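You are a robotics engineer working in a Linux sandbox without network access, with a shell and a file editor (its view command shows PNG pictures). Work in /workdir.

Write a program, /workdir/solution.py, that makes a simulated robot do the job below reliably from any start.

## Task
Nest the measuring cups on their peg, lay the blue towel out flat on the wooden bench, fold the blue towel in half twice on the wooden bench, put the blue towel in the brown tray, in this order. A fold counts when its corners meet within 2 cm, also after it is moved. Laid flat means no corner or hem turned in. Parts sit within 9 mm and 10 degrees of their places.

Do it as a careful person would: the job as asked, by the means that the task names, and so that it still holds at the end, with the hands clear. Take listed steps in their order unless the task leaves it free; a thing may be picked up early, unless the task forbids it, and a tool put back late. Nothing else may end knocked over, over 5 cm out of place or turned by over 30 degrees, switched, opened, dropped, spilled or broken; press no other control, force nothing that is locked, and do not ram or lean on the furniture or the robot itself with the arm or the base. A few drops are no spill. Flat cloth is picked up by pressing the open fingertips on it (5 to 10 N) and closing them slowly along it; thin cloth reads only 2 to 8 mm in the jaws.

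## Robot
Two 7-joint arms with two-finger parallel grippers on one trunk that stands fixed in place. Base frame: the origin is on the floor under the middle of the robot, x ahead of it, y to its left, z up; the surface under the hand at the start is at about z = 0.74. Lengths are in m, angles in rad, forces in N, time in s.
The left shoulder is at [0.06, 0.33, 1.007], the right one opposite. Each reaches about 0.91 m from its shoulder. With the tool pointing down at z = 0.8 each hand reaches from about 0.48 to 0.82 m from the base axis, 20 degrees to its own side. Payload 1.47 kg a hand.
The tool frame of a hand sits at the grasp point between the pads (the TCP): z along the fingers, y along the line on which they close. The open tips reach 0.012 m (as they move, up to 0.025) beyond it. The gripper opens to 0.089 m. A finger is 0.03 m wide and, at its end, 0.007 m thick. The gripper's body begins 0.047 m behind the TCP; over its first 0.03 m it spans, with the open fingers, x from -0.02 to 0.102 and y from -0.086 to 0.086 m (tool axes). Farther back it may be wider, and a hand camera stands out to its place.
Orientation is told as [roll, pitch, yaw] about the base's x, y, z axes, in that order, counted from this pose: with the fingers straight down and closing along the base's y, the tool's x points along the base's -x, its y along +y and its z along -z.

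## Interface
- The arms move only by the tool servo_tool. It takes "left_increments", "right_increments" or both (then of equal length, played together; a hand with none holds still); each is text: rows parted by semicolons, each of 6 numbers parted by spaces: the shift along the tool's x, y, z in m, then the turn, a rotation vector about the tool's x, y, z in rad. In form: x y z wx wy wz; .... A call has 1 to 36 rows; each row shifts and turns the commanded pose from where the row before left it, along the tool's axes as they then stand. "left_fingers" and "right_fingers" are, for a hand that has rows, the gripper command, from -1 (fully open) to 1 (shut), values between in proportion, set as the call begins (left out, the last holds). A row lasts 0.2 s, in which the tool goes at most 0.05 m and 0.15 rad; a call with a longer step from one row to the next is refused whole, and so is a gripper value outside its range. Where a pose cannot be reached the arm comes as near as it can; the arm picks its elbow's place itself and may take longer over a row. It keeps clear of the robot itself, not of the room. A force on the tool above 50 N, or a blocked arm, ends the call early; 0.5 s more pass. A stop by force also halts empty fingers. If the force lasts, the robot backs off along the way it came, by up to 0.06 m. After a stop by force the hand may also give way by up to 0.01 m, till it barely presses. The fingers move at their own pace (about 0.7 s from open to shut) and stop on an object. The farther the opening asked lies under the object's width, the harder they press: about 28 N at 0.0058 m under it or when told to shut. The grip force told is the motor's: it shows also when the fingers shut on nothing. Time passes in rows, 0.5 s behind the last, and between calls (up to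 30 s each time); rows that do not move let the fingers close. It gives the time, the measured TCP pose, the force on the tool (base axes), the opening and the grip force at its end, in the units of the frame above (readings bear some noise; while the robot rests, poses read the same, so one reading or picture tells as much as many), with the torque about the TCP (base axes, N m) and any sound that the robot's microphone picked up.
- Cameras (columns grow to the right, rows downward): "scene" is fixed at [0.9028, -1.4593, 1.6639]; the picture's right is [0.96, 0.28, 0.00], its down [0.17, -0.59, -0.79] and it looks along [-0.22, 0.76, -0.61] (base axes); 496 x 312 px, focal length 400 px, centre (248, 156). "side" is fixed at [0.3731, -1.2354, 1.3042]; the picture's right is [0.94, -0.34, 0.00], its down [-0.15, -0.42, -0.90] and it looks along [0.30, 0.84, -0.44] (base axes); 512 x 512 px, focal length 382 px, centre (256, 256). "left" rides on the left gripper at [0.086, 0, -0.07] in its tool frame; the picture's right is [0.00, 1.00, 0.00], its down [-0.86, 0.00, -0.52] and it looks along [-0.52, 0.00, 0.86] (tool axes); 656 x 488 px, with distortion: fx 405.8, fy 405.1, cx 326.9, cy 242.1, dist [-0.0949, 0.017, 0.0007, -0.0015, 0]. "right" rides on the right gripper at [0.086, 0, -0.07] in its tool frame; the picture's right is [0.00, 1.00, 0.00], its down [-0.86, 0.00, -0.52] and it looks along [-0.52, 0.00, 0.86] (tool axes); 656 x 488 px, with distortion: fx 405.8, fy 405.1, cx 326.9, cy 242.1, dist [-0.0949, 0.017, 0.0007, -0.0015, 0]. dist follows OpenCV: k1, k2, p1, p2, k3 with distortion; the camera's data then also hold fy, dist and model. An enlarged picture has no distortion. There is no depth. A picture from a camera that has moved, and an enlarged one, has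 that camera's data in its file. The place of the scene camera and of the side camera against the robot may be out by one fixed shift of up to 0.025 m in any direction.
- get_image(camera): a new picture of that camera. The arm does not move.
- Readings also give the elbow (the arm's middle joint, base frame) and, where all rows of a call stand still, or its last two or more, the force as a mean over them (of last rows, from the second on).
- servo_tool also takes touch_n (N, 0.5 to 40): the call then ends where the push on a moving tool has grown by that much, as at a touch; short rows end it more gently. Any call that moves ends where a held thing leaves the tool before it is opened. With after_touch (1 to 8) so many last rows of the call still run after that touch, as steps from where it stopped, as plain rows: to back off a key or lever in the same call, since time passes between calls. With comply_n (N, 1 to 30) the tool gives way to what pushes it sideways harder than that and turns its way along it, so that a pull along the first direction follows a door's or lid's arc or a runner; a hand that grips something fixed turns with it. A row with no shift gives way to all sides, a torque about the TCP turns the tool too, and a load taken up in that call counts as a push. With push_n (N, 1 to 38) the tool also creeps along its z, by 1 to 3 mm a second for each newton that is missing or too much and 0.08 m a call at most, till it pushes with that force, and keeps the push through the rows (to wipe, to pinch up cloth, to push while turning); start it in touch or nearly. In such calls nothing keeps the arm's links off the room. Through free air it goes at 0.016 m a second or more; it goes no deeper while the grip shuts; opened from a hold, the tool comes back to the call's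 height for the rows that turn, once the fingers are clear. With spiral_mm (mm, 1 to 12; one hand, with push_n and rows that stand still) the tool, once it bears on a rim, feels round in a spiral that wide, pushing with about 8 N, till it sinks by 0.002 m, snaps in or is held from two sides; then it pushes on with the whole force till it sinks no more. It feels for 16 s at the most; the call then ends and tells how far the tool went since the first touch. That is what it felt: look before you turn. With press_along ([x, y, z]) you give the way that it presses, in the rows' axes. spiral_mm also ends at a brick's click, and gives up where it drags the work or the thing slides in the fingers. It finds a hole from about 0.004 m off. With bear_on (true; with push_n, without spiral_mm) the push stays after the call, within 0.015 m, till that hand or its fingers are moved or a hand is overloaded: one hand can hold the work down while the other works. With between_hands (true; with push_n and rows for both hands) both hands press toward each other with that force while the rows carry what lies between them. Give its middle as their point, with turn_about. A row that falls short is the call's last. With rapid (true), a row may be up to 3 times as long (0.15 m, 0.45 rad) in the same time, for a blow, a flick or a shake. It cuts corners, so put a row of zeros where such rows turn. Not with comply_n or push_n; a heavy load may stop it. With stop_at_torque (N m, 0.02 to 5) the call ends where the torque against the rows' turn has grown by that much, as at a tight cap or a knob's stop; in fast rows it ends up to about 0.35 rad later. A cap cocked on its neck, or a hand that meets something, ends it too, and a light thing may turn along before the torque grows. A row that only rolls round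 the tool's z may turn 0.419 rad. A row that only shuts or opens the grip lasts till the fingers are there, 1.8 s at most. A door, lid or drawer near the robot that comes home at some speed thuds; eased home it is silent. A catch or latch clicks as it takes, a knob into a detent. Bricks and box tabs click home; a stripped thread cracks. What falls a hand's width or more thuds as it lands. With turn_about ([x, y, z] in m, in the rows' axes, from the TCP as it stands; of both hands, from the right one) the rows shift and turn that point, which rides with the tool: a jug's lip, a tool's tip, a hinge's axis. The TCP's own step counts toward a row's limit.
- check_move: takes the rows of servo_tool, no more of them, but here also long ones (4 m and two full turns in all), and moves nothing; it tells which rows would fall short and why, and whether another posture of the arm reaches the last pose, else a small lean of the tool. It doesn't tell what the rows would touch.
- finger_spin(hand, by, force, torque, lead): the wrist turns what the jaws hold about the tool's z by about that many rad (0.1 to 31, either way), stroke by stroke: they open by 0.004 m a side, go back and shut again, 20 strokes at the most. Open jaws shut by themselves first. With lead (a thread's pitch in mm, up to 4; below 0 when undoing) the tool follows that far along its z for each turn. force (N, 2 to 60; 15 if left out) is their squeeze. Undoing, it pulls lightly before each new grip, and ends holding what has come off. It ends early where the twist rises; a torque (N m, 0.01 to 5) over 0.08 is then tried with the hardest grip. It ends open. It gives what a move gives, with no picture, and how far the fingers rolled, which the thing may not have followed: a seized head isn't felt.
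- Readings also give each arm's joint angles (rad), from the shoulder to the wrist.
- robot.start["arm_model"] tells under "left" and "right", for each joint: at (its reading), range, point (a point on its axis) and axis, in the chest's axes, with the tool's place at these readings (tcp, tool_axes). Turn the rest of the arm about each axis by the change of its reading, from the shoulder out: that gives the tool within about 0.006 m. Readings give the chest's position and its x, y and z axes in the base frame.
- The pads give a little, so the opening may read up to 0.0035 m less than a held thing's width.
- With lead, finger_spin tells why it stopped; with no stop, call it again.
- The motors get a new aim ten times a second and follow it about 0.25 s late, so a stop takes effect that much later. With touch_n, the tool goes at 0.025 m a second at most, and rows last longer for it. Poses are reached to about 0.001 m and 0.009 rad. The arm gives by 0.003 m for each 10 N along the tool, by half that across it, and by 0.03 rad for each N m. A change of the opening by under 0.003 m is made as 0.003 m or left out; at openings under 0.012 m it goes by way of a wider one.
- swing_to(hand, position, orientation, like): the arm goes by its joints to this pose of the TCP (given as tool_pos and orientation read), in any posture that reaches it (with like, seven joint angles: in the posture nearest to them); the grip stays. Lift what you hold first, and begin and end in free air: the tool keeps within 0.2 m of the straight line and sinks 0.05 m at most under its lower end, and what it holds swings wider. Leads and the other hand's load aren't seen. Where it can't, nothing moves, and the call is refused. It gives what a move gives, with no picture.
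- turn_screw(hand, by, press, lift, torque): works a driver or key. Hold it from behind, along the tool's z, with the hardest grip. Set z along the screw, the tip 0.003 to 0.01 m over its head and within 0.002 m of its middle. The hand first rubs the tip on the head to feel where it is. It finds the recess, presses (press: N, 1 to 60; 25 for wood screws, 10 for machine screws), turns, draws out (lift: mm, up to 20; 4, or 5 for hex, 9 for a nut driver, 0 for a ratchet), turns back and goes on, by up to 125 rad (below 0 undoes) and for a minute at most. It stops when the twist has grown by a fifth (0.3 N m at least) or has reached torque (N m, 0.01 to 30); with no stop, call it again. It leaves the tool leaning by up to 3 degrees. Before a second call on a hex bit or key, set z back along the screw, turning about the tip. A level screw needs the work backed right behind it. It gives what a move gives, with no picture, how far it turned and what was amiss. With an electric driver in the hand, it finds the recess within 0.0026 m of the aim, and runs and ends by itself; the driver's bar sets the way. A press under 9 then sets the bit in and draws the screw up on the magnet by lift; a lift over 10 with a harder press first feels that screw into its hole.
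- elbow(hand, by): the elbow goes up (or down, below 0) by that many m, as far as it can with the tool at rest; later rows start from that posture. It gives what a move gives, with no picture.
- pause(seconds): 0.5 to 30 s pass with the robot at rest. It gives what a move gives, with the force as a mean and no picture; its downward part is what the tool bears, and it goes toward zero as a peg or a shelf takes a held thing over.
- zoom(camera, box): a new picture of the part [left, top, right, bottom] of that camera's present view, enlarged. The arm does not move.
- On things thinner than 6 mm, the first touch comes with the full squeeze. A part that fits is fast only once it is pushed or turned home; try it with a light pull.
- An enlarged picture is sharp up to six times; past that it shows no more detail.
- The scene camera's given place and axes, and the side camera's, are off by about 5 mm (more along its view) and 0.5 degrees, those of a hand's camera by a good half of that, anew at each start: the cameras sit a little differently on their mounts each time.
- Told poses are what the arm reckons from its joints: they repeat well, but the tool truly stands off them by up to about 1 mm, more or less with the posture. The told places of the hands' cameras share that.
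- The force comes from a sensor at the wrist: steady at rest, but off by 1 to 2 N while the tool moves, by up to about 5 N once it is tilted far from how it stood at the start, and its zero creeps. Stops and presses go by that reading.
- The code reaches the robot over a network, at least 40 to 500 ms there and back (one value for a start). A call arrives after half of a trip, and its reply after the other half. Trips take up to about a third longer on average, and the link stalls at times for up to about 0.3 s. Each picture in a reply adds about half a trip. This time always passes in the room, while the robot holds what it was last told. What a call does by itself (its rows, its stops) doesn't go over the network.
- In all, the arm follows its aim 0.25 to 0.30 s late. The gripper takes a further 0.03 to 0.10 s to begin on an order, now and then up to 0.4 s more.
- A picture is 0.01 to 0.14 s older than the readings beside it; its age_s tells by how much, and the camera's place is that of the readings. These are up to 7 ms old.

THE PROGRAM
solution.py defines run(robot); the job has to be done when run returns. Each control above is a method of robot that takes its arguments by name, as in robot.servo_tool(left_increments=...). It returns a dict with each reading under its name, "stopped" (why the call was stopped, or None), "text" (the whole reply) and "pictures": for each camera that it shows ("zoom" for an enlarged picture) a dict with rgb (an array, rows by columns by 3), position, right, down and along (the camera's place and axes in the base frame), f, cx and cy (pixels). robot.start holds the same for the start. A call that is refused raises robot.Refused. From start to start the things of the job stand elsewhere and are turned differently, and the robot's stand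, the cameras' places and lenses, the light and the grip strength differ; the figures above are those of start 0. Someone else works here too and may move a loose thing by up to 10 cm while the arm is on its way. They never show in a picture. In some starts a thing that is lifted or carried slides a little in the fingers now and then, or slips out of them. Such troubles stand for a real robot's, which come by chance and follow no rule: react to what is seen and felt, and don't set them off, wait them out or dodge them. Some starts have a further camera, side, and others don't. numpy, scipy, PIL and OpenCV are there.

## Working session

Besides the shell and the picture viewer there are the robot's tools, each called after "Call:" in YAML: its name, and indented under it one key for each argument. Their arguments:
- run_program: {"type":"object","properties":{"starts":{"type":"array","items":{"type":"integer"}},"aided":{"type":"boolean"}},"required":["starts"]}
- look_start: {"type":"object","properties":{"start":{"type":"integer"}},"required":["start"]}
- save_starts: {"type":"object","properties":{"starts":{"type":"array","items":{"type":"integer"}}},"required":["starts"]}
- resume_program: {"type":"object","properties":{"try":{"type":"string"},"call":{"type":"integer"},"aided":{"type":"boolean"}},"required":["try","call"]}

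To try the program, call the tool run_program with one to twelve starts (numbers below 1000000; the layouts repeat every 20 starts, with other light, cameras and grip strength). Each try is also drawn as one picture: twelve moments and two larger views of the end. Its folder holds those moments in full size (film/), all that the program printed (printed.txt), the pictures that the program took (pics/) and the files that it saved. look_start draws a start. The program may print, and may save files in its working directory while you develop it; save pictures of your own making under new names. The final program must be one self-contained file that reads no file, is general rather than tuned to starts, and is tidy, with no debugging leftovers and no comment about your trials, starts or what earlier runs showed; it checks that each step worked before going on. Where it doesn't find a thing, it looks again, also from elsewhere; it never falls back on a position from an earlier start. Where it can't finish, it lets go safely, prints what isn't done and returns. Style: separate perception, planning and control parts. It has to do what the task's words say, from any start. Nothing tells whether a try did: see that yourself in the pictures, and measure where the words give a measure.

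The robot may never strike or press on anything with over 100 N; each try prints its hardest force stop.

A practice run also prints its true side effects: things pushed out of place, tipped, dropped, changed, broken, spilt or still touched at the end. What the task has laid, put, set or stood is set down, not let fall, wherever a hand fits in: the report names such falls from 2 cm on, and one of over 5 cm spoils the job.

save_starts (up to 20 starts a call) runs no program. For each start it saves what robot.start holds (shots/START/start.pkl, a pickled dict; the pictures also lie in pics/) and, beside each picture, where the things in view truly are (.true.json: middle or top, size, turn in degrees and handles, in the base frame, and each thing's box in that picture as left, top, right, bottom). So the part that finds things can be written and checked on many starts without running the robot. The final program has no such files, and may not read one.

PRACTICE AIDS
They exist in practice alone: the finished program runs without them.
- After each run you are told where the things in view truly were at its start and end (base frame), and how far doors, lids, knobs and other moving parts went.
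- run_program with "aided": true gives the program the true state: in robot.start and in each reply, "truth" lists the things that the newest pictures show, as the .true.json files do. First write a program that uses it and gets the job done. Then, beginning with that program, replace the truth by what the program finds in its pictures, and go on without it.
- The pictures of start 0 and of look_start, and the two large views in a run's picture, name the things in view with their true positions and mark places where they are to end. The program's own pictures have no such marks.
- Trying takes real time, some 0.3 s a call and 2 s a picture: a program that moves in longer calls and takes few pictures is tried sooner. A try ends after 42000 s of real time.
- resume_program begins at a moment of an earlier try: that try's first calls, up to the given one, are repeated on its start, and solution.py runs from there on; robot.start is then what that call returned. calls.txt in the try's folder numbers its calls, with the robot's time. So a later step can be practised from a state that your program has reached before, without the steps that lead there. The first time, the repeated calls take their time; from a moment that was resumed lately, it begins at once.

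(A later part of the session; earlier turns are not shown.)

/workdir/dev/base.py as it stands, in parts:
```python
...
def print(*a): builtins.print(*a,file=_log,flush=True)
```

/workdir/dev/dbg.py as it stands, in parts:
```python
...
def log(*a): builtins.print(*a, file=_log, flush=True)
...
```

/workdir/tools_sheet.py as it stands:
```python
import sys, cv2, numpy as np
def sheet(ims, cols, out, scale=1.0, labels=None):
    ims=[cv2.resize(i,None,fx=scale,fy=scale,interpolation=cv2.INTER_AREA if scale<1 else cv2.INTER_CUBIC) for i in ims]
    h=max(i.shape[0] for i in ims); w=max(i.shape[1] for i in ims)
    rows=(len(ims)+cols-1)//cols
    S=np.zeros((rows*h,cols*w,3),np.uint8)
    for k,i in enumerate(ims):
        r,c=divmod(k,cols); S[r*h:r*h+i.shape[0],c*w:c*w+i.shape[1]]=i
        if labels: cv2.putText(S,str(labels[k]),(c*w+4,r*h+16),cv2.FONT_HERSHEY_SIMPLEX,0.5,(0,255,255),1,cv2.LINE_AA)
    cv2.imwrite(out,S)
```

```bash
cd /workdir && cat dev/dbg.py dev/towel_dbg.py dev/towelviz.py dev/run_t2.py dev/fake.py dev/fsheet.py dev/wsheet.py maps.py
```

```text
# ---- development only ----
import time, os, pickle, builtins
np.set_printoptions(precision=3, suppress=True, linewidth=250)
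_log = open('log.txt', 'a')
def log(*a): builtins.print(*a, file=_log, flush=True)
def start_no():
    import re
    m = re.search(r'start(\d+)', os.getcwd()); return int(m.group(1)) if m else 0
class Spy:
    def __init__(s, robot):
        s._r = robot; s.start = robot.start; s.Refused = robot.Refused; s.n = 0; s.truth = robot.start.get('truth'); s.t = 0
    def __getattr__(s, name):
        f = getattr(s._r, name)
        def call(**kw):
            t = time.time(); s.n += 1
            try: r = f(**kw)
            except s.Refused as e:
                log('#%d %s REFUSED %s' % (s.n, name, str(e)[:200])); raise
            if r.get('truth'): s.truth = r['truth']
            if 'time' in r:
                s.t = r['time']
                hs = [h for h in HANDS if h + '_increments' in kw or kw.get('hand') == h] or HANDS
                opts = {k: v for k, v in kw.items() if 'incr' not in k and k not in ('position', 'orientation', 'like', 'hand')}
                rows = [kw[k].count(';') + 1 for k in kw if 'incr' in k]
                log('#%d t=%.1f w=%.0f %s%s %s' % (s.n, r['time'], time.time() - t, name[:5], rows[:1], ' '.join('%s=%s' % (k[:8], round(v, 2) if isinstance(v, float) else v) for k, v in opts.items())),
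                    ' | '.join('%s %s %s F%s op%.4f/%.0f q%s' % (h[0], np.array(r[h + '_tool_pos']), np.round(r[h + '_orientation'], 2), np.array(r[h + '_contact_force']), r[h + '_opening'], r[h + '_gripper_force'], np.round(r[h + '_joint angles'], 1)) for h in hs),
                    (r['stopped'] or '')[:110], r.get('sound', ''))
            else: log('#%d %s %s' % (s.n, name, kw.get('camera', '')))
            return r
        return call
    def thing(s, key):
        for t in s.truth or []:
            if key in t['name']: return t
    def towel(s, cam='scene'):
        s.get_image(camera=cam); t = s.thing('towel')
        if t: log('   TOWEL open', t.get('lies_open'), 'top', t.get('top_z'), t.get('own_corners'), {k: v for k, v in t.items() if k not in ('name', 'centre', 'corners', 'top_z', 'own_corners', 'lies_open', 'box')})
        return t
def report(r, cup):
    t = r.thing(cup.name + ' measuring') if r.truth else None
    out = 'share %.2f at %s tilt %.1f yaw %.1f' % (cup.share, cup.pose.place * 1000, np.degrees(cup.tilt), np.degrees(heading(cup.pose.axes[:, 0])))
    if t:
        mid = cup.pose.apply([(HANDLE_END - CUP_RADIUS[cup.name]) / 2, 0, (-CUP_HEIGHT + PEG_HEIGHT * (cup.name == 'teal')) / 2])
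        out += ' | err %s yaw %.1f truetilt %s' % (np.round((mid - t['centre']) * 1000, 1), np.degrees(wrap(heading(cup.pose.axes[:, 0]) - np.radians(t['yaw'] - 90))), t.get('tilt'))
    return out
def truth_of(job, corner):
    t = job.arms.robot.thing('towel')
    if not t: return ''
    K = np.array(t['own_corners']); k = np.linalg.norm(K[:, :2] - corner.place, axis=1).argmin()
    return '%s true#%d err %s z%.3f' % (corner.hem, k, np.round((corner.place - K[k, :2]) * 1000), K[k, 2])
NLOOK = [0]
def record(job, towel):
    r = job.arms.robot; t = r.thing('towel'); NLOOK[0] += 1
    log('LOOK', NLOOK[0], 'call', r.n, 't=%.0f' % r.t, 'held', {h: p.corner.hem for h, p in job.held.items()}, 'area %.3f' % (towel.area if towel.found else 0), 'open', t and t.get('lies_open'),
        [('%.2f' % c.score, truth_of(job, c)) for c in towel.best if c.score > 0.7], t and t['own_corners'])
    y = job.scene.lane if not towel.found or towel.middle[1] > job.scene.right else towel.middle[1]
    im = draw_map(towel, towel.best, (0.2, y - 0.3), (0.84, y + 0.3), views=towel.views, extra=t['own_corners'] if t else ())
    cv2.imwrite('map_%02d.png' % NLOOK[0], im)
def setup(robot, cups=False):
    r = Spy(robot); arms = Arms(r); eyes = Eyes(arms)
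    views = survey(arms, eyes)
    job = CupJob(arms, eyes, views['left'])
    tray = find_rectangle(views['right'], 'brown', BENCH_Z + 0.02, TRAY_SIZE)
    edge = find_bench_edge(views['left'] + views['right'])
    if cups:
        arms.travel({'right': rest_pose('right')}); log('CUPS', job.run())
    scene = Scene(edge, tray, job.board, [c for c in job.cups.values() if c and (cups or job.board.gap(c.pose.place) < 0)])
    log('SCENE edge %.3f lane %.3f %.3f' % (edge, scene.right, scene.left))
    return r, arms, eyes, ClothHands(arms, eyes, scene)

def fold_errors(r, tag):
    t = r.towel(); K = np.array(t['own_corners']) if t else None
    if t: log('ERR', tag, 'pairs', np.round((K[0] - K[1]) * 1000), np.round((K[3] - K[2]) * 1000), 'max4 %.0f' % (1000 * max(np.linalg.norm(a - b) for a in K for b in K)), 'top', t['top_z'])
import glob, json
def load_pic(f):
    d = json.load(open(f[:-4] + '.json')); d['rgb'] = cv2.imread(f)[:, :, ::-1].copy(); return d
def resume_setup(robot, run):
    """Rebuilds what the survey of an earlier try found."""
    first = pickle.load(open('/workdir/shots/%d/start.pkl' % start_no(), 'rb'))
    r = Spy(robot); now = dict(robot.start); r.start = first
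    arms = Arms(r); eyes = Eyes(arms); views = {}
    for hand in HANDS:
        pics = [load_pic(f) for f in sorted(glob.glob('/workdir/runs/%s_start%d/pics/*_%s.png' % (run, start_no(), hand)))[1:5]]
        tools = [told_pose(p) * eyes.tool_in_camera[hand] for p in pics]
        views[hand] = eyes.calibrate(hand, [(p, t, [t.apply(part) for part in finger_parts(FULL_OPENING)]) for p, t in zip(pics, tools)])[1:]
    job = CupJob(arms, eyes, views['left'])
    scene = Scene(find_bench_edge(views['left'] + views['right']), find_rectangle(views['right'], 'brown', BENCH_Z + 0.02, TRAY_SIZE), job.board, [job.cups['teal']])
    arms.state = now; arms.aim = {hand: arms.pose(hand) for hand in HANDS}
    return r, arms, eyes, ClothHands(arms, eyes, scene)
def true_corners(r):
    r.get_image(camera='scene'); return np.array(r.thing('towel')['own_corners'])
def run_no():
    import re
    return int(re.search(r'(\d+)_', os.path.basename(os.getcwd())).group(1))
def draw_map(m, corners=(), low=(0.2,-0.5), high=(0.86,0.22), sc=1.0, views=None, extra=()):
    g=Grid(0.002/sc,low,high)
    if views:
        v=views[0]; px=v.project(np.dstack([g.xy,np.full(g.xy.shape[:2],CLOTH_Z)])); im=sample(v.rgb,px)[...,::-1].astype(np.uint8).copy(); im[~v.shows(px)]//=3
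    else:
        c=m.colours_at(g.xy); im=np.clip(c@np.array([[200,80,30],[230,230,230],[60,120,150.]]),0,255).astype(np.uint8)
    P=lambda p:tuple(np.round(g.cells(p)).astype(int))
    if m.found:
        for p in m.outline[::3]: cv2.circle(im,P(p),0,(0,200,0))
    for c in corners:
        col=(0,255,0) if c.score>CLEAN else (0,200,255) if c.score>0.3 else (0,0,255)
        cv2.line(im,P(c.place),P(c.at(0.05,0)),col); cv2.line(im,P(c.place),P(c.at(0,0.025)),col)
        if c.score>0.3: cv2.putText(im,'%s%.2f'%(c.hem[0],c.score),P(c.at(-0.015,-0.02)),0,0.4,(0,0,0),1,cv2.LINE_AA)
    for p in extra: cv2.circle(im,P(p),3,(255,0,255),1)
    return im
def run(robot):
    r, arms, eyes, hands = setup(robot, cups=CUPS)
    v = start_no() % 4
    spreading, folding, towel, t0 = Spreading(hands), Folding(hands), None, r.t
    while r.t < t0 + 330 and not towel:
        towel = spreading.step()
    log('RESULT flat', bool(towel), 't=%.0f' % (r.t - t0))
    depth, short, height, opening = [(0.04, 0.04, 0.02, 0.07), (0.03, 0.03, 0.02, 0.07), (0.04, 0.04, 0.008, 0.07), (0.025, 0.025, 0.012, 0.06)][v]
    if towel and folding.first(towel, depth, short, height, opening):
        towel = hands.look(); fold_errors(r, 'fold1')
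        if folding.second(towel, max(depth, 0.03), max(short, 0.03), height + 0.003, opening, 0.3):
            towel = hands.look(); fold_errors(r, 'fold2')
            if folding.put_away(towel, 0.04):
                hands.look(hands.scene.tray.middle, 0.45); fold_errors(r, 'tray')
    hands.let_go()
CUPS = True
"""A kinematic stand-in for the robot, to catch plain coding errors before a try."""
import pickle, sys, os
os.makedirs('/workdir/tmp/fake_start1', exist_ok=True); os.chdir('/workdir/tmp/fake_start1'); open('log.txt','w').close()
exec(open('/workdir/solution.py').read()); exec(open('/workdir/dev/offline.py').read())
class Fake:
    class Refused(Exception): pass
    def __init__(s, run):
        s.start = pickle.load(open('/workdir/shots/1/start.pkl','rb')); s.st = dict(s.start); s.st.pop('pictures')
        s.M = {h: Kinematics(s.start, h) for h in HANDS}
        s.pics = {h: [load_pic(f) for f in sorted(glob.glob(f'/workdir/runs/{run}/pics/*_{h}.png'))][1:5] for h in HANDS}
        s.top = {h: [load_pic('/workdir/runs/'+f) for f in sys.argv[2:]] for h in HANDS}; s.n = 0
    def pose(s,h): return Pose(s.st[h+'_tool_pos'], Rotation.from_euler('xyz', s.st[h+'_orientation']).as_matrix() @ FINGERS_DOWN)
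    def put(s,h,p):
        s.st[h+'_tool_pos']=list(p.place); s.st[h+'_orientation']=list(Rotation.from_matrix(p.axes@FINGERS_DOWN).as_euler('xyz'))
        j=s.M[h].posture(p)
        if j is None: print('OUT OF REACH',h,p.place,p.axes[:,2])
        else: s.st[h+'_joint angles']=list(j)
    def servo_tool(s, **kw):
        for h in HANDS:
            if h+'_increments' in kw:
                p=s.pose(h); rows=[np.array(r.split(),float) for r in kw[h+'_increments'].split(';')]
                for r in rows:
                    assert np.linalg.norm(r[:3])<=0.05*(3 if kw.get('rapid') else 1) and np.linalg.norm(r[3:])<=0.15*(3 if kw.get('rapid') else 1); p=p*Pose(r[:3],turn(r[3:]))
                s.put(h,p)
                if h+'_fingers' in kw: s.st[h+'_opening']=max(0.003,(1-kw[h+'_fingers'])/2*FULL_OPENING)
        s.st['time']+=0.5+0.2*len(rows); return dict(s.st,stopped=None,text='')
    def pause(s,seconds): return dict(s.st,stopped=None,text='')
    def swing_to(s,hand,position,orientation,like): s.put(hand,Pose(position,Rotation.from_euler('xyz',orientation).as_matrix()@FINGERS_DOWN)); return s.pause(0)
    def get_image(s,camera):
        if camera not in HANDS: return {'pictures':{}}
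        if s.pics[camera]: return {'pictures':{camera:s.pics[camera].pop(0)}}
        if s.st[camera+'_tool_pos'][2]>1.05: s.n+=1
        return {'pictures':{camera:s.top[camera][(s.n-1)//1%len(s.top[camera])]}}
if sys.argv[1]!="x": run(Fake(sys.argv[1]))
# usage: fsheet.py RUNDIR  -> tmp/a.png : plan views (cropped round the towel) and side/wrist shots
import sys,glob,re,os,ast,cv2,numpy as np
sys.path.insert(0,'/workdir'); from tools_sheet import sheet
ims=[];lab=[]
for d in sys.argv[1:]:
    d=glob.glob('/workdir/runs/'+d+'*')[0]
    for f in sorted(glob.glob(d+'/map_*.png'))[1:]:
        im=cv2.imread(f); ims.append(cv2.resize(im[10:290,10:290],(340,340),interpolation=cv2.INTER_CUBIC)); lab.append(d[-10:-7]+f[-7:-4])
    for f in sorted(glob.glob(d+'/pics/*_side.png')):
        import json
        ims.append(cv2.resize(cv2.imread(f)[150:400,110:360],(340,340),interpolation=cv2.INTER_CUBIC)); lab.append(os.path.basename(f)[:3])
sheet(ims,4,'/workdir/tmp/a.png',1.0,lab)
import sys,glob,os,cv2
sys.path.insert(0,'/workdir'); from tools_sheet import sheet
cam=sys.argv[1]; l,t,r,b=map(int,sys.argv[2].split(':')); ims=[];lab=[]
for d in sys.argv[5:]:
    for f in sorted(glob.glob('/workdir/runs/%s*/pics/*_%s.png'%(d,cam))):
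        ims.append(cv2.imread(f)[t:b,l:r]); lab.append(d+' '+os.path.basename(f)[:3])
sheet(ims,int(sys.argv[3]),'/workdir/tmp/a.png',float(sys.argv[4]),lab)
import sys,glob,re
from tools_sheet import *
# usage: maps.py run cols scale [filter] [starts]
run,cols,scale=sys.argv[1:4]; flt=sys.argv[4] if sys.argv[4:] else ''; ims=[];lab=[]
for d in sorted(glob.glob(f'runs/{run}_*'),key=lambda d:int(re.search(r'start(\d+)',d).group(1))):
    s=re.search(r'start(\d+)',d).group(1)
    if sys.argv[5:] and s not in sys.argv[5:]: continue
    act=''
    for line in open(d+'/log.txt'):
        if line.startswith('ACTION'): act=' '.join(line.split()[1:3])
        if line.startswith('LOOK'):
            n=int(line.split()[1]); key=act+' | '+line
            if re.search(flt,key): ims.append(cv2.imread(f'{d}/map_{n:02d}.png')); lab.append(f'{s}/{n} {act}')
import os
if os.path.exists('tmp/a.png'): os.remove('tmp/a.png')
print(len(ims)); sheet(ims[:36],int(cols),'tmp/a.png',float(scale),lab)
```

```bash
cd /workdir && python3 maps.py 016 6 0.85 '' 1 2 3 && for s in 1 2 3; do echo "== $s"; grep -hE "^(ACTION|LOOK|RESULT|  SPAN|  SPREAD|  PINCH|  FLAT)" runs/016_start$s/log.txt | cut -c1-150; done
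```

```text
27
== 1
LOOK 1 call 92 t=148 held {} area 0.044 open 0.29 [('0.96', 'blue true#2 err [25. 42.] z0.761')] [[0.518, -0.128, 0.741], [0.47, 0.037, 0.741], [0.515
  FLAT? area 0.290 frame [ 0.439 -0.016] -0.3 [0.237 0.244] gaps [0.05  0.052 0.046 0.025]
ACTION single (0.96, 'left', -1, 'blue true#2 err [25. 42.] z0.761')
  PINCH {'left': 0.0137}
LOOK 2 call 104 t=173 held {'left': 'blue'} area 0.061 open 0.31 [('0.99', 'white true#0 err [ 2. -2.] z0.741')] [[0.379, -0.181, 0.741], [0.678, 0.07
ACTION tip (0.99, 'right', -1, 'white true#0 err [ 2. -2.] z0.741')
  PINCH {'right': 0.0023}
  SPAN 0.53 of 0.53 [ 0.5 -0.9 -0.2] [-0.2  1.2 -0.3]
LOOK 3 call 119 t=209 held {'right': 'white'} area 0.075 open 0.57 [('0.78', 'white true#3 err [-22. -15.] z0.741'), ('0.75', 'blue true#1 err [-20.  
LOOK 4 call 125 t=222 held {} area 0.089 open 0.59 [('0.74', 'white true#3 err [-19. -12.] z0.741'), ('0.71', 'blue true#1 err [-17.   7.] z0.741')] [
  FLAT? area 0.589 frame [ 0.587 -0.107] -0.06 [0.262 0.547] gaps [0.007 0.148 0.154 0.005]
ACTION single (0.0, 'left', -1, 'None true#3 err [  2. -36.] z0.741')
  PINCH {'left': 0.0125}
LOOK 5 call 136 t=253 held {'left': None} area 0.052 open 0.3 [('0.78', 'blue true#1 err [-61.  67.] z0.741')] [[0.606, 0.049, 0.746], [0.397, -0.137,
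ACTION tip (0.0, 'right', -1, 'None true#1 err [  5. -24.] z0.741')
  PINCH {'right': 0.0023}
  SPAN 0.516 of 0.53 [ 0.2 -2.  -0.3] [-0.1  2.1 -0.4]
LOOK 6 call 152 t=292 held {} area 0.097 open 0.62 [('0.90', 'blue true#2 err [ 0. -5.] z0.742'), ('0.72', 'white true#3 err [49. -4.] z0.758')] [[0.5
  FLAT? area 0.638 frame [ 0.693 -0.071] -0.53 [0.335 0.455] gaps [0.231 0.026 0.013 0.024]
ACTION single (0.9, 'right', -1, 'blue true#2 err [ 0. -5.] z0.742')
  PINCH {'right': 0.0023}
LOOK 7 call 164 t=321 held {'right': 'blue'} area 0.062 open 0.33 [('0.97', 'white true#0 err [-2. -2.] z0.743')] [[0.354, -0.073, 0.743], [0.675, -0.
ACTION tip (0.97, 'left', -1, 'white true#0 err [-2. -2.] z0.743')
  PINCH {'left': 0.0023}
  SPAN 0.529 of 0.53 [ 0.4 -2.3 -0.2] [ 0.2  2.2 -0.4]
LOOK 8 call 184 t=368 held {'left': 'white'} area 0.067 open 0.46 [] [[0.681, 0.205, 0.788], [0.532, -0.128, 0.759], [0.665, -0.256, 0.741], [0.498, -
LOOK 9 call 190 t=377 held {} area 0.075 open 0.49 [] [[0.705, 0.19, 0.742], [0.532, -0.128, 0.759], [0.665, -0.256, 0.741], [0.497, -0.002, 0.759]]
  FLAT? area 0.498 frame [ 0.612 -0.045] 0.12 [0.247 0.486] gaps [0.009 0.13  0.134 0.025]
ACTION single (0.0, 'left', -1, 'None true#3 err [-15.  -1.] z0.759')
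  PINCH {'left': 0.003}
LOOK 10 call 201 t=413 held {'left': None} area 0.062 open 0.33 [] [[0.667, 0.064, 0.741], [0.362, -0.077, 0.741], [0.478, 0.045, 0.741], [0.697, 0.08
ACTION tip (0.0, 'right', -1, 'None true#1 err [ 18. -25.] z0.741')
  PINCH {'right': 0.0027}
  SPAN 0.449 of 0.53 [ 0.7 -2.6  0.1] [ 0.1  2.8 -0.4]
LOOK 11 call 215 t=447 held {} area 0.080 open 0.51 [('0.96', 'blue true#2 err [ 3. -5.] z0.741')] [[0.566, -0.057, 0.741], [0.706, -0.339, 0.763], [0
  FLAT? area 0.532 frame [ 0.678 -0.163] -0.73 [0.33  0.357] gaps [0.159 0.036 0.008 0.056]
ACTION single (0.96, 'right', -1, 'blue true#2 err [ 3. -5.] z0.741')
  PINCH {'right': 0.0023}
LOOK 12 call 227 t=477 held {'right': 'blue'} area 0.053 open 0.27 [('0.82', 'white true#0 err [-1.  0.] z0.743')] [[0.356, -0.012, 0.743], [0.572, -0
ACTION tip (0.0, 'left', -1, 'None true#0 err [-12. -15.] z0.743')
  PINCH {'left': 0.0091}
  SPAN 0.525 of 0.53 [ 0.5 -2.5  0.4] [-0.1  2.7 -0.6]
LOOK 13 call 241 t=514 held {'right': 'blue'} area 0.060 open 0.45 [] [[0.683, 0.139, 0.77], [0.485, -0.192, 0.761], [0.682, -0.363, 0.79], [0.54, -0.
RESULT flat False t=373
== 2
LOOK 1 call 92 t=138 held {} area 0.042 open 0.27 [('0.92', 'blue true#1 err [44. 56.] z0.752')] [[0.498, -0.135, 0.741], [0.423, 0.003, 0.752], [0.44
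  FLAT? area 0.275 frame [ 0.387 -0.048] 0.02 [0.234 0.241] gaps [0.039 0.062 0.054 0.024]
ACTION single (0.92, 'right', -1, 'blue true#1 err [44. 56.] z0.752')
  PINCH {'right': 0.0037}
LOOK 2 call 104 t=165 held {'right': 'blue'} area 0.046 open 0.22 [('0.75', 'white true#0 err [-57. -95.] z0.742'), ('0.74', 'white true#0 err [7. 6.]
ACTION tip (0.0, 'left', -1, 'None true#0 err [-47. -31.] z0.742')
  PINCH {'left': 0.0028}
  SPAN 0.391 of 0.53 [ 0.5 -1.7 -0.2] [ 0.1  2.  -0.2]
LOOK 3 call 118 t=198 held {'right': 'blue'} area 0.039 open 0.27 [] [[0.675, 0.03, 0.772], [0.609, -0.159, 0.755], [0.674, -0.277, 0.803], [0.707, -0
LOOK 4 call 124 t=209 held {} area 0.045 open 0.3 [] [[0.675, 0.03, 0.772], [0.608, -0.159, 0.754], [0.759, -0.333, 0.741], [0.708, -0.071, 0.743]]
  FLAT? area 0.299 frame [ 0.646 -0.137] 0.05 [0.207 0.444] gaps [0.035 0.124 0.14  0.014]
ACTION single (0.0, 'right', -1, 'None true#2 err [-26. -28.] z0.741')
  PINCH {'right': 0.0037}
LOOK 5 call 135 t=236 held {'right': None} area 0.049 open 0.22 [('0.95', 'white true#3 err [-1.  0.] z0.741'), ('0.73', 'white true#0 err [-40. -23.]
ACTION tip (0.0, 'left', -1, 'None true#0 err [-44. -36.] z0.744')
  PINCH {'left': 0.0028}
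  SPAN 0.487 of 0.53 [ 0.  -2.1  0. ] [ 0.   1.9 -0.3]
LOOK 6 call 151 t=273 held {} area 0.065 open 0.43 [('0.86', 'blue true#2 err [ 3. -1.] z0.741'), ('0.76', 'blue true#2 err [48.  9.] z0.741'), ('0.76
  FLAT? area 0.429 frame [ 0.624 -0.118] 0.05 [0.234 0.512] gaps [0.032 0.148 0.119 0.014]
ACTION single (0.86, 'right', 1, 'blue true#2 err [ 3. -1.] z0.741')
  PINCH {'right': 0.0028}
LOOK 7 call 163 t=298 held {'right': 'blue'} area 0.056 open 0.27 [] [[0.406, -0.083, 0.751], [0.695, -0.228, 0.745], [0.7, -0.303, 0.966], [0.441, -0
ACTION tip (0.0, 'left', -1, 'None true#0 err [-34. -40.] z0.751')
  PINCH {'left': 0.0028}
  SPAN 0.503 of 0.53 [ 0.4 -2.4  0.1] [-0.1  1.8  0. ]
LOOK 8 call 177 t=333 held {'right': 'blue'} area 0.061 open 0.44 [('0.88', 'white true#3 err [2. 4.] z0.745'), ('0.82', 'blue true#1 err [-3. -4.] z0
LOOK 9 call 181 t=340 held {} area 0.071 open 0.46 [('0.87', 'white true#3 err [1. 6.] z0.745'), ('0.85', 'blue true#1 err [-3. -2.] z0.758')] [[0.699
  FLAT? area 0.467 frame [ 0.6   -0.135] 0.01 [0.251 0.542] gaps [0.011 0.177 0.147 0.017]
ACTION single (0.87, 'left', -1, 'white true#3 err [1. 6.] z0.745')
  PINCH {'left': 0.0021}
LOOK 10 call 193 t=377 held {'left': 'white'} area 0.078 open 0.38 [('0.84', 'blue true#1 err [ -0. -27.] z0.745')] [[0.657, -0.002, 0.743], [0.335, -
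ACTION tip (0.84, 'right', -1, 'blue true#1 err [ -0. -27.] z0.745')
  PINCH {'right': 0.0037}
  SPAN 0.528 of 0.53 [ 0.4 -2.5 -0.2] [-0.2  2.5  0. ]
LOOK 11 call 208 t=411 held {'left': 'white'} area 0.072 open 0.52 [('0.98', 'white true#0 err [-1.  2.] z0.741'), ('0.98', 'blue true#2 err [-1.  1.]
ACTION neighbour (0.98, 'right', 1, 'white true#0 err [-1.  2.] z0.741')
  PINCH {'right': 0.0028}
  SPREAD away True {'left': -1, 'right': 1}
  SPAN 0.289 of 0.304 [ 0.6 -0.5 -0.2] [ 0.   0.9 -0.1]
LOOK 12 call 223 t=444 held {} area 0.141 open 0.92 [('0.98', 'white true#0 err [3. 4.] z0.746'), ('0.93', 'blue true#1 err [-1.  0.] z0.741'), ('0.83
  FLAT? area 0.932 frame [ 0.546 -0.073] -0.12 [0.458 0.342] gaps [0.029 0.01  0.008 0.03 ]
ACTION single (0.98, 'right', -1, 'white true#0 err [3. 4.] z0.746')
  PINCH {'right': 0.0023}
LOOK 13 call 235 t=472 held {'right': 'white'} area 0.071 open 0.35 [('0.92', 'blue true#2 err [0. 0.] z0.741')] [[0.701, -0.305, 0.964], [0.555, -0.1
ACTION tip (0.92, 'left', 1, 'blue true#2 err [0. 0.] z0.741')
  PINCH {'left': 0.0028}
  SPAN 0.53 of 0.53 [ 0.8 -1.8 -0.5] [0.4 2.2 0.1]
LOOK 14 call 250 t=502 held {'left': 'blue'} area 0.062 open 0.46 [('0.99', 'white true#3 err [0. 0.] z0.747'), ('0.95', 'blue true#1 err [-3.  2.] z0
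ACTION neighbour (0.95, 'right', 1, 'blue true#1 err [-3.  2.] z0.741')
  PINCH {'right': 0.0023}
  SPREAD away False {'left': 1, 'right': 1}
  SPAN 0.29 of 0.304 [-0.3 -1.6 -0.2] [0.2 2.6 0.9]
RESULT flat False t=395
== 3grep: runs/016_start3/log.txt: No such file or directory
```

View /workdir/tmp/a.png

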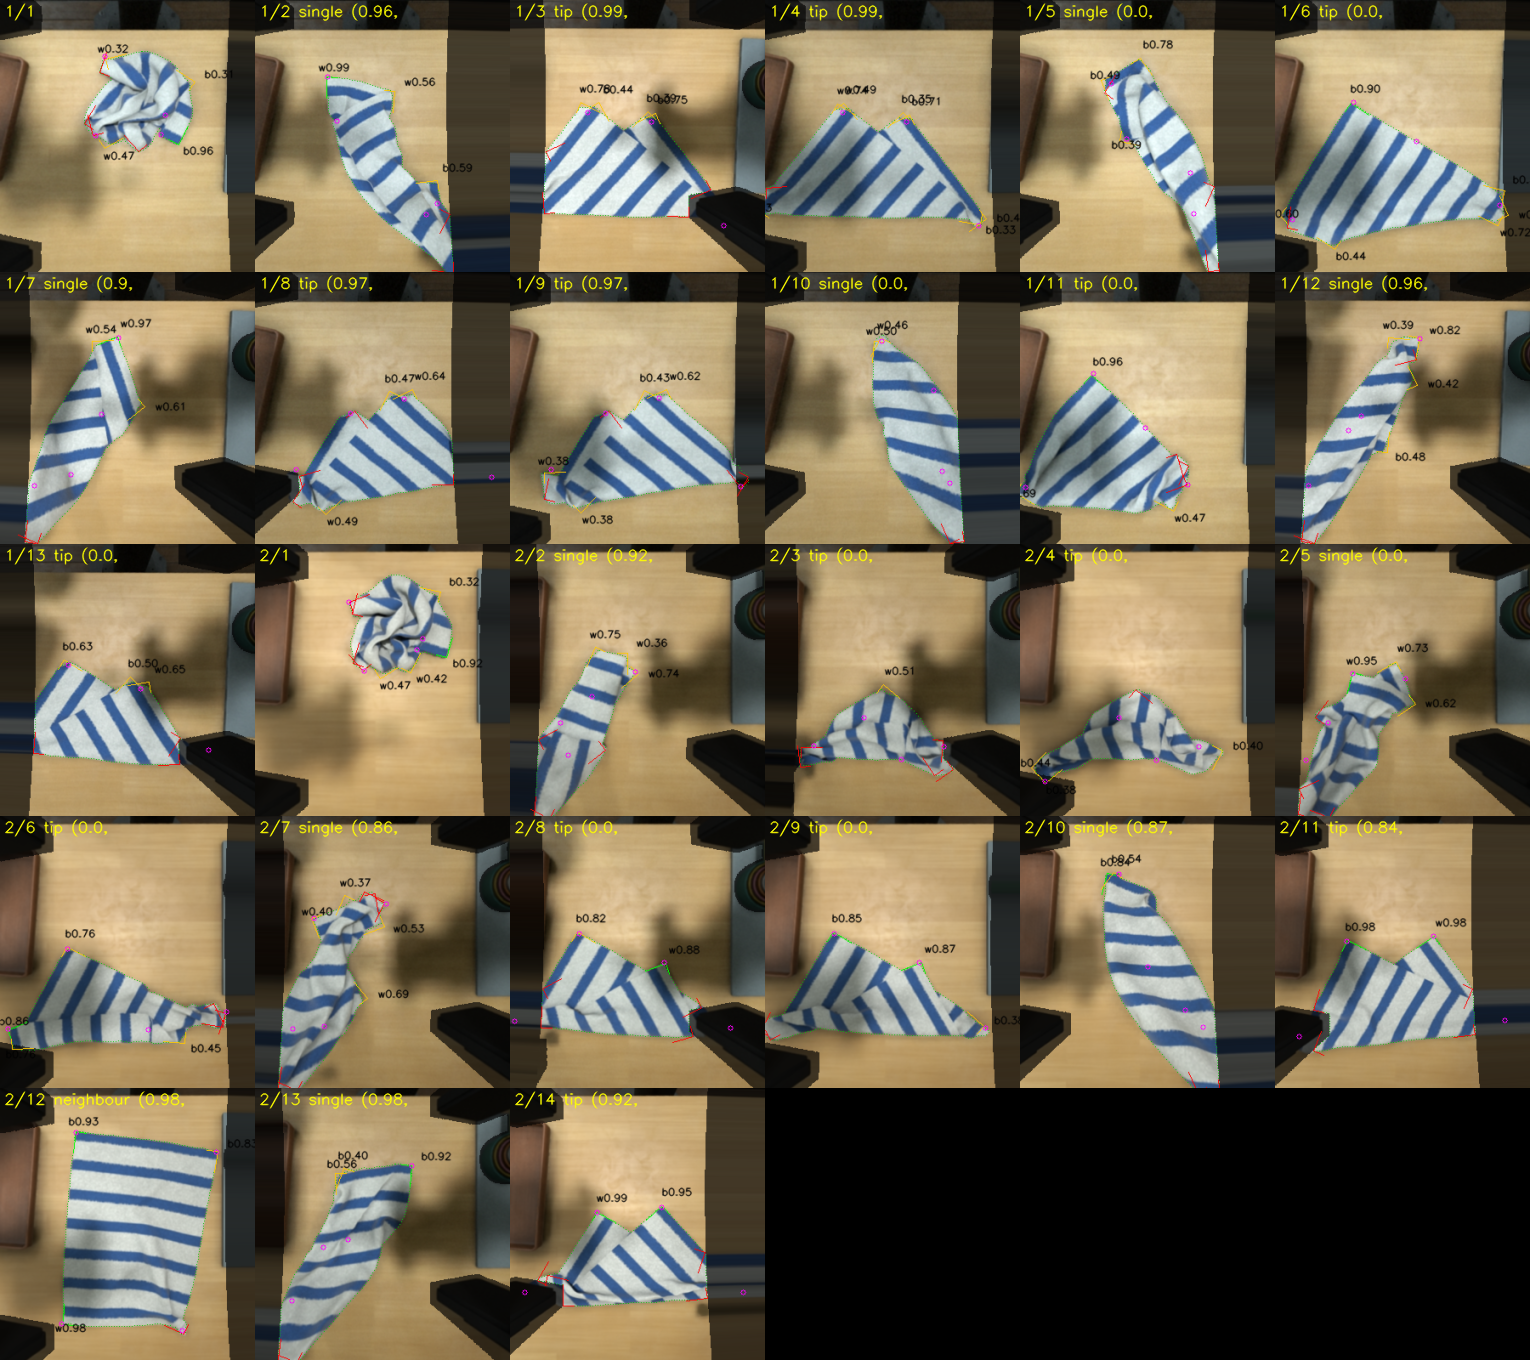

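```bash
cd /workdir && for s in 1 2 4 5 6 7 10; do python3 - <<E
import re
L=open('runs/016_start$s/log.txt').read().split('\n'); w=0; out=[]
for l in L:
    m=re.match(r'#\d+ t=([\d.]+) w=(\d+)',l)
    if m: t=float(m[1]); w+=int(m[2])
    if l.startswith(('CUPS','RESULT')): out.append('%s t=%.0f w=%d'%(l[:20],t,w))
    if l.startswith('SCENE'): out.append(l)
print($s,out,t,w)
E
done; grep -hE "^LOOK" runs/016_start{2,4,5,6,7,10}/log.txt | grep -E "open (0.9|1.0)" | sed -E 's/\[\(.*\)\]//' | cut -c1-220; cat shots/0/pics/*scene.true.json | head -c 2500
```

```text
1 ['CUPS True t=144 w=121', 'SCENE edge 0.264 lane -0.277 0.175', 'RESULT flat False t= t=517 w=1528'] 516.9 1528
2 ['CUPS True t=134 w=123', 'SCENE edge 0.216 lane -0.305 0.124', 'RESULT flat False t= t=530 w=1764'] 529.8 1764
4 ['CUPS False t=80 w=60', 'SCENE edge 0.216 lane -0.288 0.039', 'RESULT flat True t=1 t=183 w=432'] 274.9 746
5 ['CUPS True t=170 w=156', 'SCENE edge 0.216 lane -0.313 0.153', 'RESULT flat True t=2 t=400 w=989'] 418.5 1032
6 ['CUPS True t=149 w=129', 'SCENE edge 0.216 lane -0.316 0.169', 'RESULT flat True t=2 t=389 w=1161'] 490.4 1429
7 ['CUPS True t=146 w=129', 'SCENE edge 0.216 lane -0.352 0.126', 'RESULT flat False t= t=498 w=1467'] 498.5 1467
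LOOK 12 call 223 t=444 held {} area 0.141 open 0.92  [[0.754, -0.246, 0.746], [0.304, -0.212, 0.741], [0.351, 0.118, 0.744], [0.77, 0.037, 0.765]]
LOOK 4 call 99 t=183 held {} area 0.149 open 0.98  [[0.309, 0.043, 0.742], [0.756, 0.033, 0.746], [0.758, -0.299, 0.741], [0.304, -0.288, 0.741]]
LOOK 5 call 164 t=287 held {} area 0.147 open 0.96  [[0.309, 0.072, 0.752], [0.759, 0.072, 0.741], [0.757, -0.262, 0.749], [0.31, -0.232, 0.754]]
LOOK 6 call 180 t=326 held {} area 0.149 open 0.98  [[0.295, 0.087, 0.742], [0.742, 0.077, 0.744], [0.734, -0.24, 0.757], [0.3, -0.241, 0.752]]
LOOK 7 call 196 t=360 held {} area 0.144 open 0.94  [[0.313, 0.069, 0.748], [0.727, 0.085, 0.742], [0.755, -0.246, 0.754], [0.307, -0.236, 0.748]]
LOOK 8 call 212 t=400 held {} area 0.149 open 0.99  [[0.3, 0.08, 0.741], [0.746, 0.075, 0.741], [0.744, -0.246, 0.756], [0.3, -0.242, 0.747]]
LOOK 9 call 188 t=389 held {} area 0.148 open 0.97  [[0.754, -0.235, 0.753], [0.305, -0.252, 0.741], [0.301, 0.077, 0.745], [0.733, 0.093, 0.742]]
{"time_s": 0.0, "things": [{"name": "teal measuring cup", "centre": [0.438, 0.175, 0.784], "size": [0.104, 0.155, 0.064], "yaw": -91.0, "tilt": 0, "foot_top_z": [0.752, 0.816], "box": [236, 72, 269, 92]}, {"name": "yellow measuring cup", "centre": [0.403, 0.354, 0.772], "size": [0.09, 0.148, 0.04], "yaw": -114.0, "tilt": 0, "foot_top_z": [0.752, 0.792], "box": [244, 58, 269, 75]}, {"name": "pink measuring cup", "centre": [0.585, 0.193, 0.772], "size": [0.076, 0.141, 0.04], "yaw": 179.0, "tilt": 0, "foot_top_z": [0.752, 0.792], "box": [274, 74, 291, 96]}, {"name": "orange measuring cup", "centre": [0.678, 0.066, 0.756], "size": [0.063, 0.135, 0.04], "yaw": 1.0, "tilt": 19, "foot_top_z": [0.714, 0.798], "box": [293, 90, 307, 114]}, {"name": "white measuring cup", "centre":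 [0.668, 0.331, 0.772], "size": [0.052, 0.129, 0.04], "yaw": 101.0, "tilt": 0, "foot_top_z": [0.752, 0.792], "box": [294, 68, 321, 80]}, {"name": "blue towel", "centre": [0.412, -0.174, 0.765], "corners": [[0.338, -0.086, 0.75], [0.359, -0.29, 0.742], [0.475, -0.284, 0.747], [0.462, -0.076, 0.77]], "top_z": 0.815, "own_corners": [[0.491, -0.258, 0.741], [0.449, -0.118, 0.76], [0.411, -0.122, 0.815], [0.359, -0.29, 0.742]], "lies_open": 0.22, "box": [197, 105, 245, 145]}, {"name": "wooden bench", "top": [0.665, -0.16, 0.74], "size": [1.18, 0.78], "yaw": -90.0}, {"name": "linen tray", "top": [0.472, -0.551, 0.746], "size": [0.213, 0.278], "yaw": -80.0}, {"name": "cup board", "centre": [0.535, 0.232, 0.746], "size": [0.23, 0.36, 0.012], "yaw": -91.0, "tilt": 0, "foot_top_z": [0.74, 0.752], "box": [232, 69, 317, 103]}]}Traceback (most recent call last):
  File "<stdin>", line 2, in <module>
FileNotFoundError: [Errno 2] No such file or directory: 'runs/016_start10/log.txt'
grep: runs/016_start10/log.txt: No such file or directory
```

```bash
cd /workdir && python3 - <<'E'
import json,glob,numpy as np
for s in range(20):
    T=json.load(open(glob.glob(f'shots/{s}/pics/*scene.true.json')[0])); T=T if isinstance(T,list) else T.get('things',T)
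    out=''
    for t in T:
        if any(k in t['name'] for k in ('tray','board','towel','cup')): out+=' | %s %s %s'%(t['name'].replace(' measuring cup','')[:10],np.round(t['centre'][:2],2),t.get('yaw',''))
    print(s,out)
E
```

```text
Traceback (most recent call last):
  File "<stdin>", line 6, in <module>
KeyError: 'centre'
```

```bash
cd /workdir && python3 - <<'E'
import json,glob,numpy as np
def rect(c,size,yaw):
    a=np.radians(yaw); A=np.array([[np.cos(a),np.sin(a)],[-np.sin(a),np.cos(a)]]); return np.array(c[:2])+np.array([[1,1],[-1,1],[-1,-1],[1,-1]])*np.array(size[:2])/2@A
for s in range(20):
    T={}
    for f in glob.glob(f'shots/{s}/pics/*.true.json'):
        for t in json.load(open(f))['things']: T[t['name']]=t
    tr=rect(T['linen tray']['top'],np.add(T['linen tray']['size'],0.012),T['linen tray']['yaw']); b=T['cup board']; bo=rect(b['centre'],b['size'],b['yaw'])
    be=T['wooden bench']; tw=T['blue towel']; te=T['teal measuring cup']
    print(s,'tray',np.round(T['linen tray']['top'][:2],2),T['linen tray']['yaw']+90,'ymax %.3f at x %.2f'%(tr[:,1].max(),tr[tr[:,1].argmax(),0]),'| board ymin %.3f x %.2f..%.2f'%(bo[:,1].min(),bo[:,0].min(),bo[:,0].max()),'lane %.3f'%(bo[:,1].min()-tr[:,1].max()),'teal',np.round(te['centre'][:2],2),te['yaw']+90,'| bench y %.2f..%.2f'%(be['top'][1]-be['size'][0]/2,be['top'][1]+be['size'][0]/2),'x0 %.3f'%(be['top'][0]-be['size'][1]/2),'towel',np.round(tw['centre'][:2],2), 'side' if glob.glob(f'shots/{s}/pics/*side.png') else '')
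E
```

```text
0 tray [ 0.47 -0.55] 10.0 ymax -0.415 at x 0.60 | board ymin 0.114 x 0.35..0.72 lane 0.529 teal [0.44 0.18] -1.0 | bench y -0.75..0.43 x0 0.275 towel [ 0.41 -0.17] side
1 tray [ 0.46 -0.42] -13.0 ymax -0.276 at x 0.34 | board ymin 0.175 x 0.29..0.66 lane 0.451 teal [0.38 0.24] -3.0 | bench y -0.65..0.53 x0 0.275 towel [ 0.45 -0.02] side
2 tray [ 0.42 -0.42] -4.0 ymax -0.296 at x 0.29 | board ymin 0.129 x 0.26..0.62 lane 0.425 teal [0.34 0.19] 0.0 | bench y -0.70..0.48 x0 0.225 towel [ 0.4  -0.06] side
3 tray [ 0.47 -0.39] -18.0 ymax -0.235 at x 0.37 | board ymin 0.150 x 0.30..0.67 lane 0.385 teal [0.41 0.14] 75.0 | bench y -0.70..0.48 x0 0.275 towel [ 0.48 -0.03] side
4 tray [ 0.4  -0.42] 10.0 ymax -0.283 at x 0.52 | board ymin 0.152 x 0.27..0.66 lane 0.435 teal [0.35 0.2 ] 61.0 | bench y -0.70..0.48 x0 0.225 towel [ 0.42 -0.19] side
5 tray [ 0.4  -0.43] -1.0 ymax -0.317 at x 0.25 | board ymin 0.210 x 0.28..0.66 lane 0.527 teal [0.37 0.22] 62.0 | bench y -0.65..0.53 x0 0.225 towel [ 0.44 -0.04] side
6 tray [ 0.43 -0.44] 2.0 ymax -0.318 at x 0.57 | board ymin 0.202 x 0.26..0.63 lane 0.519 teal [0.34 0.23] -10.0 | bench y -0.65..0.53 x0 0.225 towel [ 0.44 -0.12] side
7 tray [ 0.43 -0.47] -1.0 ymax -0.353 at x 0.29 | board ymin 0.127 x 0.26..0.63 lane 0.480 teal [0.35 0.19] 2.0 | bench y -0.70..0.48 x0 0.225 towel [ 0.41 -0.04] side
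8 tray [ 0.46 -0.45] -5.0 ymax -0.321 at x 0.32 | board ymin 0.183 x 0.30..0.66 lane 0.504 teal [0.39 0.24] -1.0 | bench y -0.65..0.53 x0 0.275 towel [ 0.52 -0.04] side
9 tray [ 0.41 -0.4 ] 11.0 ymax -0.263 at x 0.53 | board ymin 0.144 x 0.27..0.64 lane 0.407 teal [0.31 0.21] 18.0 | bench y -0.70..0.48 x0 0.225 towel [ 0.5  -0.08] side
10 tray [ 0.42 -0.45] 11.0 ymax -0.313 at x 0.55 | board ymin 0.158 x 0.26..0.62 lane 0.471 teal [0.35 0.19] 103.0 | bench y -0.70..0.48 x0 0.225 towel [ 0.45 -0.12] side
11 tray [ 0.47 -0.37] 21.0 ymax -0.211 at x 0.57 | board ymin 0.158 x 0.29..0.67 lane 0.369 teal [0.38 0.24] -5.0 | bench y -0.65..0.53 x0 0.275 towel [ 0.44 -0.07] side
12 tray [ 0.42 -0.49] 7.0 ymax -0.362 at x 0.55 | board ymin 0.182 x 0.27..0.63 lane 0.544 teal [0.35 0.24] 0.0 | bench y -0.70..0.48 x0 0.225 towel [ 0.44 -0.13] side
13 tray [ 0.4  -0.45] 5.0 ymax -0.325 at x 0.53 | board ymin 0.122 x 0.26..0.64 lane 0.447 teal [0.37 0.19] 7.0 | bench y -0.70..0.48 x0 0.225 towel [ 0.37 -0.08] side
14 tray [ 0.42 -0.35] 25.0 ymax -0.186 at x 0.51 | board ymin 0.278 x 0.28..0.66 lane 0.464 teal [0.34 0.3 ] 18.0 | bench y -0.55..0.63 x0 0.225 towel [ 0.4  -0.03] side
15 tray [ 0.4  -0.38] 11.0 ymax -0.245 at x 0.52 | board ymin 0.209 x 0.25..0.65 lane 0.454 teal [0.37 0.28] 13.0 | bench y -0.60..0.58 x0 0.225 towel [0.47 0.05] side
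16 tray [ 0.41 -0.44] -11.0 ymax -0.299 at x 0.29 | board ymin 0.138 x 0.29..0.67 lane 0.437 teal [0.39 0.2 ] 5.0 | bench y -0.70..0.48 x0 0.225 towel [ 0.46 -0.13] side
17 tray [ 0.43 -0.43] -16.0 ymax -0.286 at x 0.32 | board ymin 0.171 x 0.27..0.64 lane 0.457 teal [0.36 0.23] 2.0 | bench y -0.70..0.48 x0 0.225 towel [ 0.43 -0.08] side
18 tray [ 0.43 -0.42] 12.0 ymax -0.278 at x 0.55 | board ymin 0.150 x 0.26..0.61 lane 0.428 teal [0.34 0.21] 0.0 | bench y -0.70..0.48 x0 0.225 towel [ 0.38 -0.08] side
19 tray [ 0.47 -0.44] -18.0 ymax -0.289 at x 0.36 | board ymin 0.170 x 0.30..0.68 lane 0.459 teal [0.39 0.24] -29.0 | bench y -0.65..0.53 x0 0.275 towel [ 0.49 -0.12] side
```

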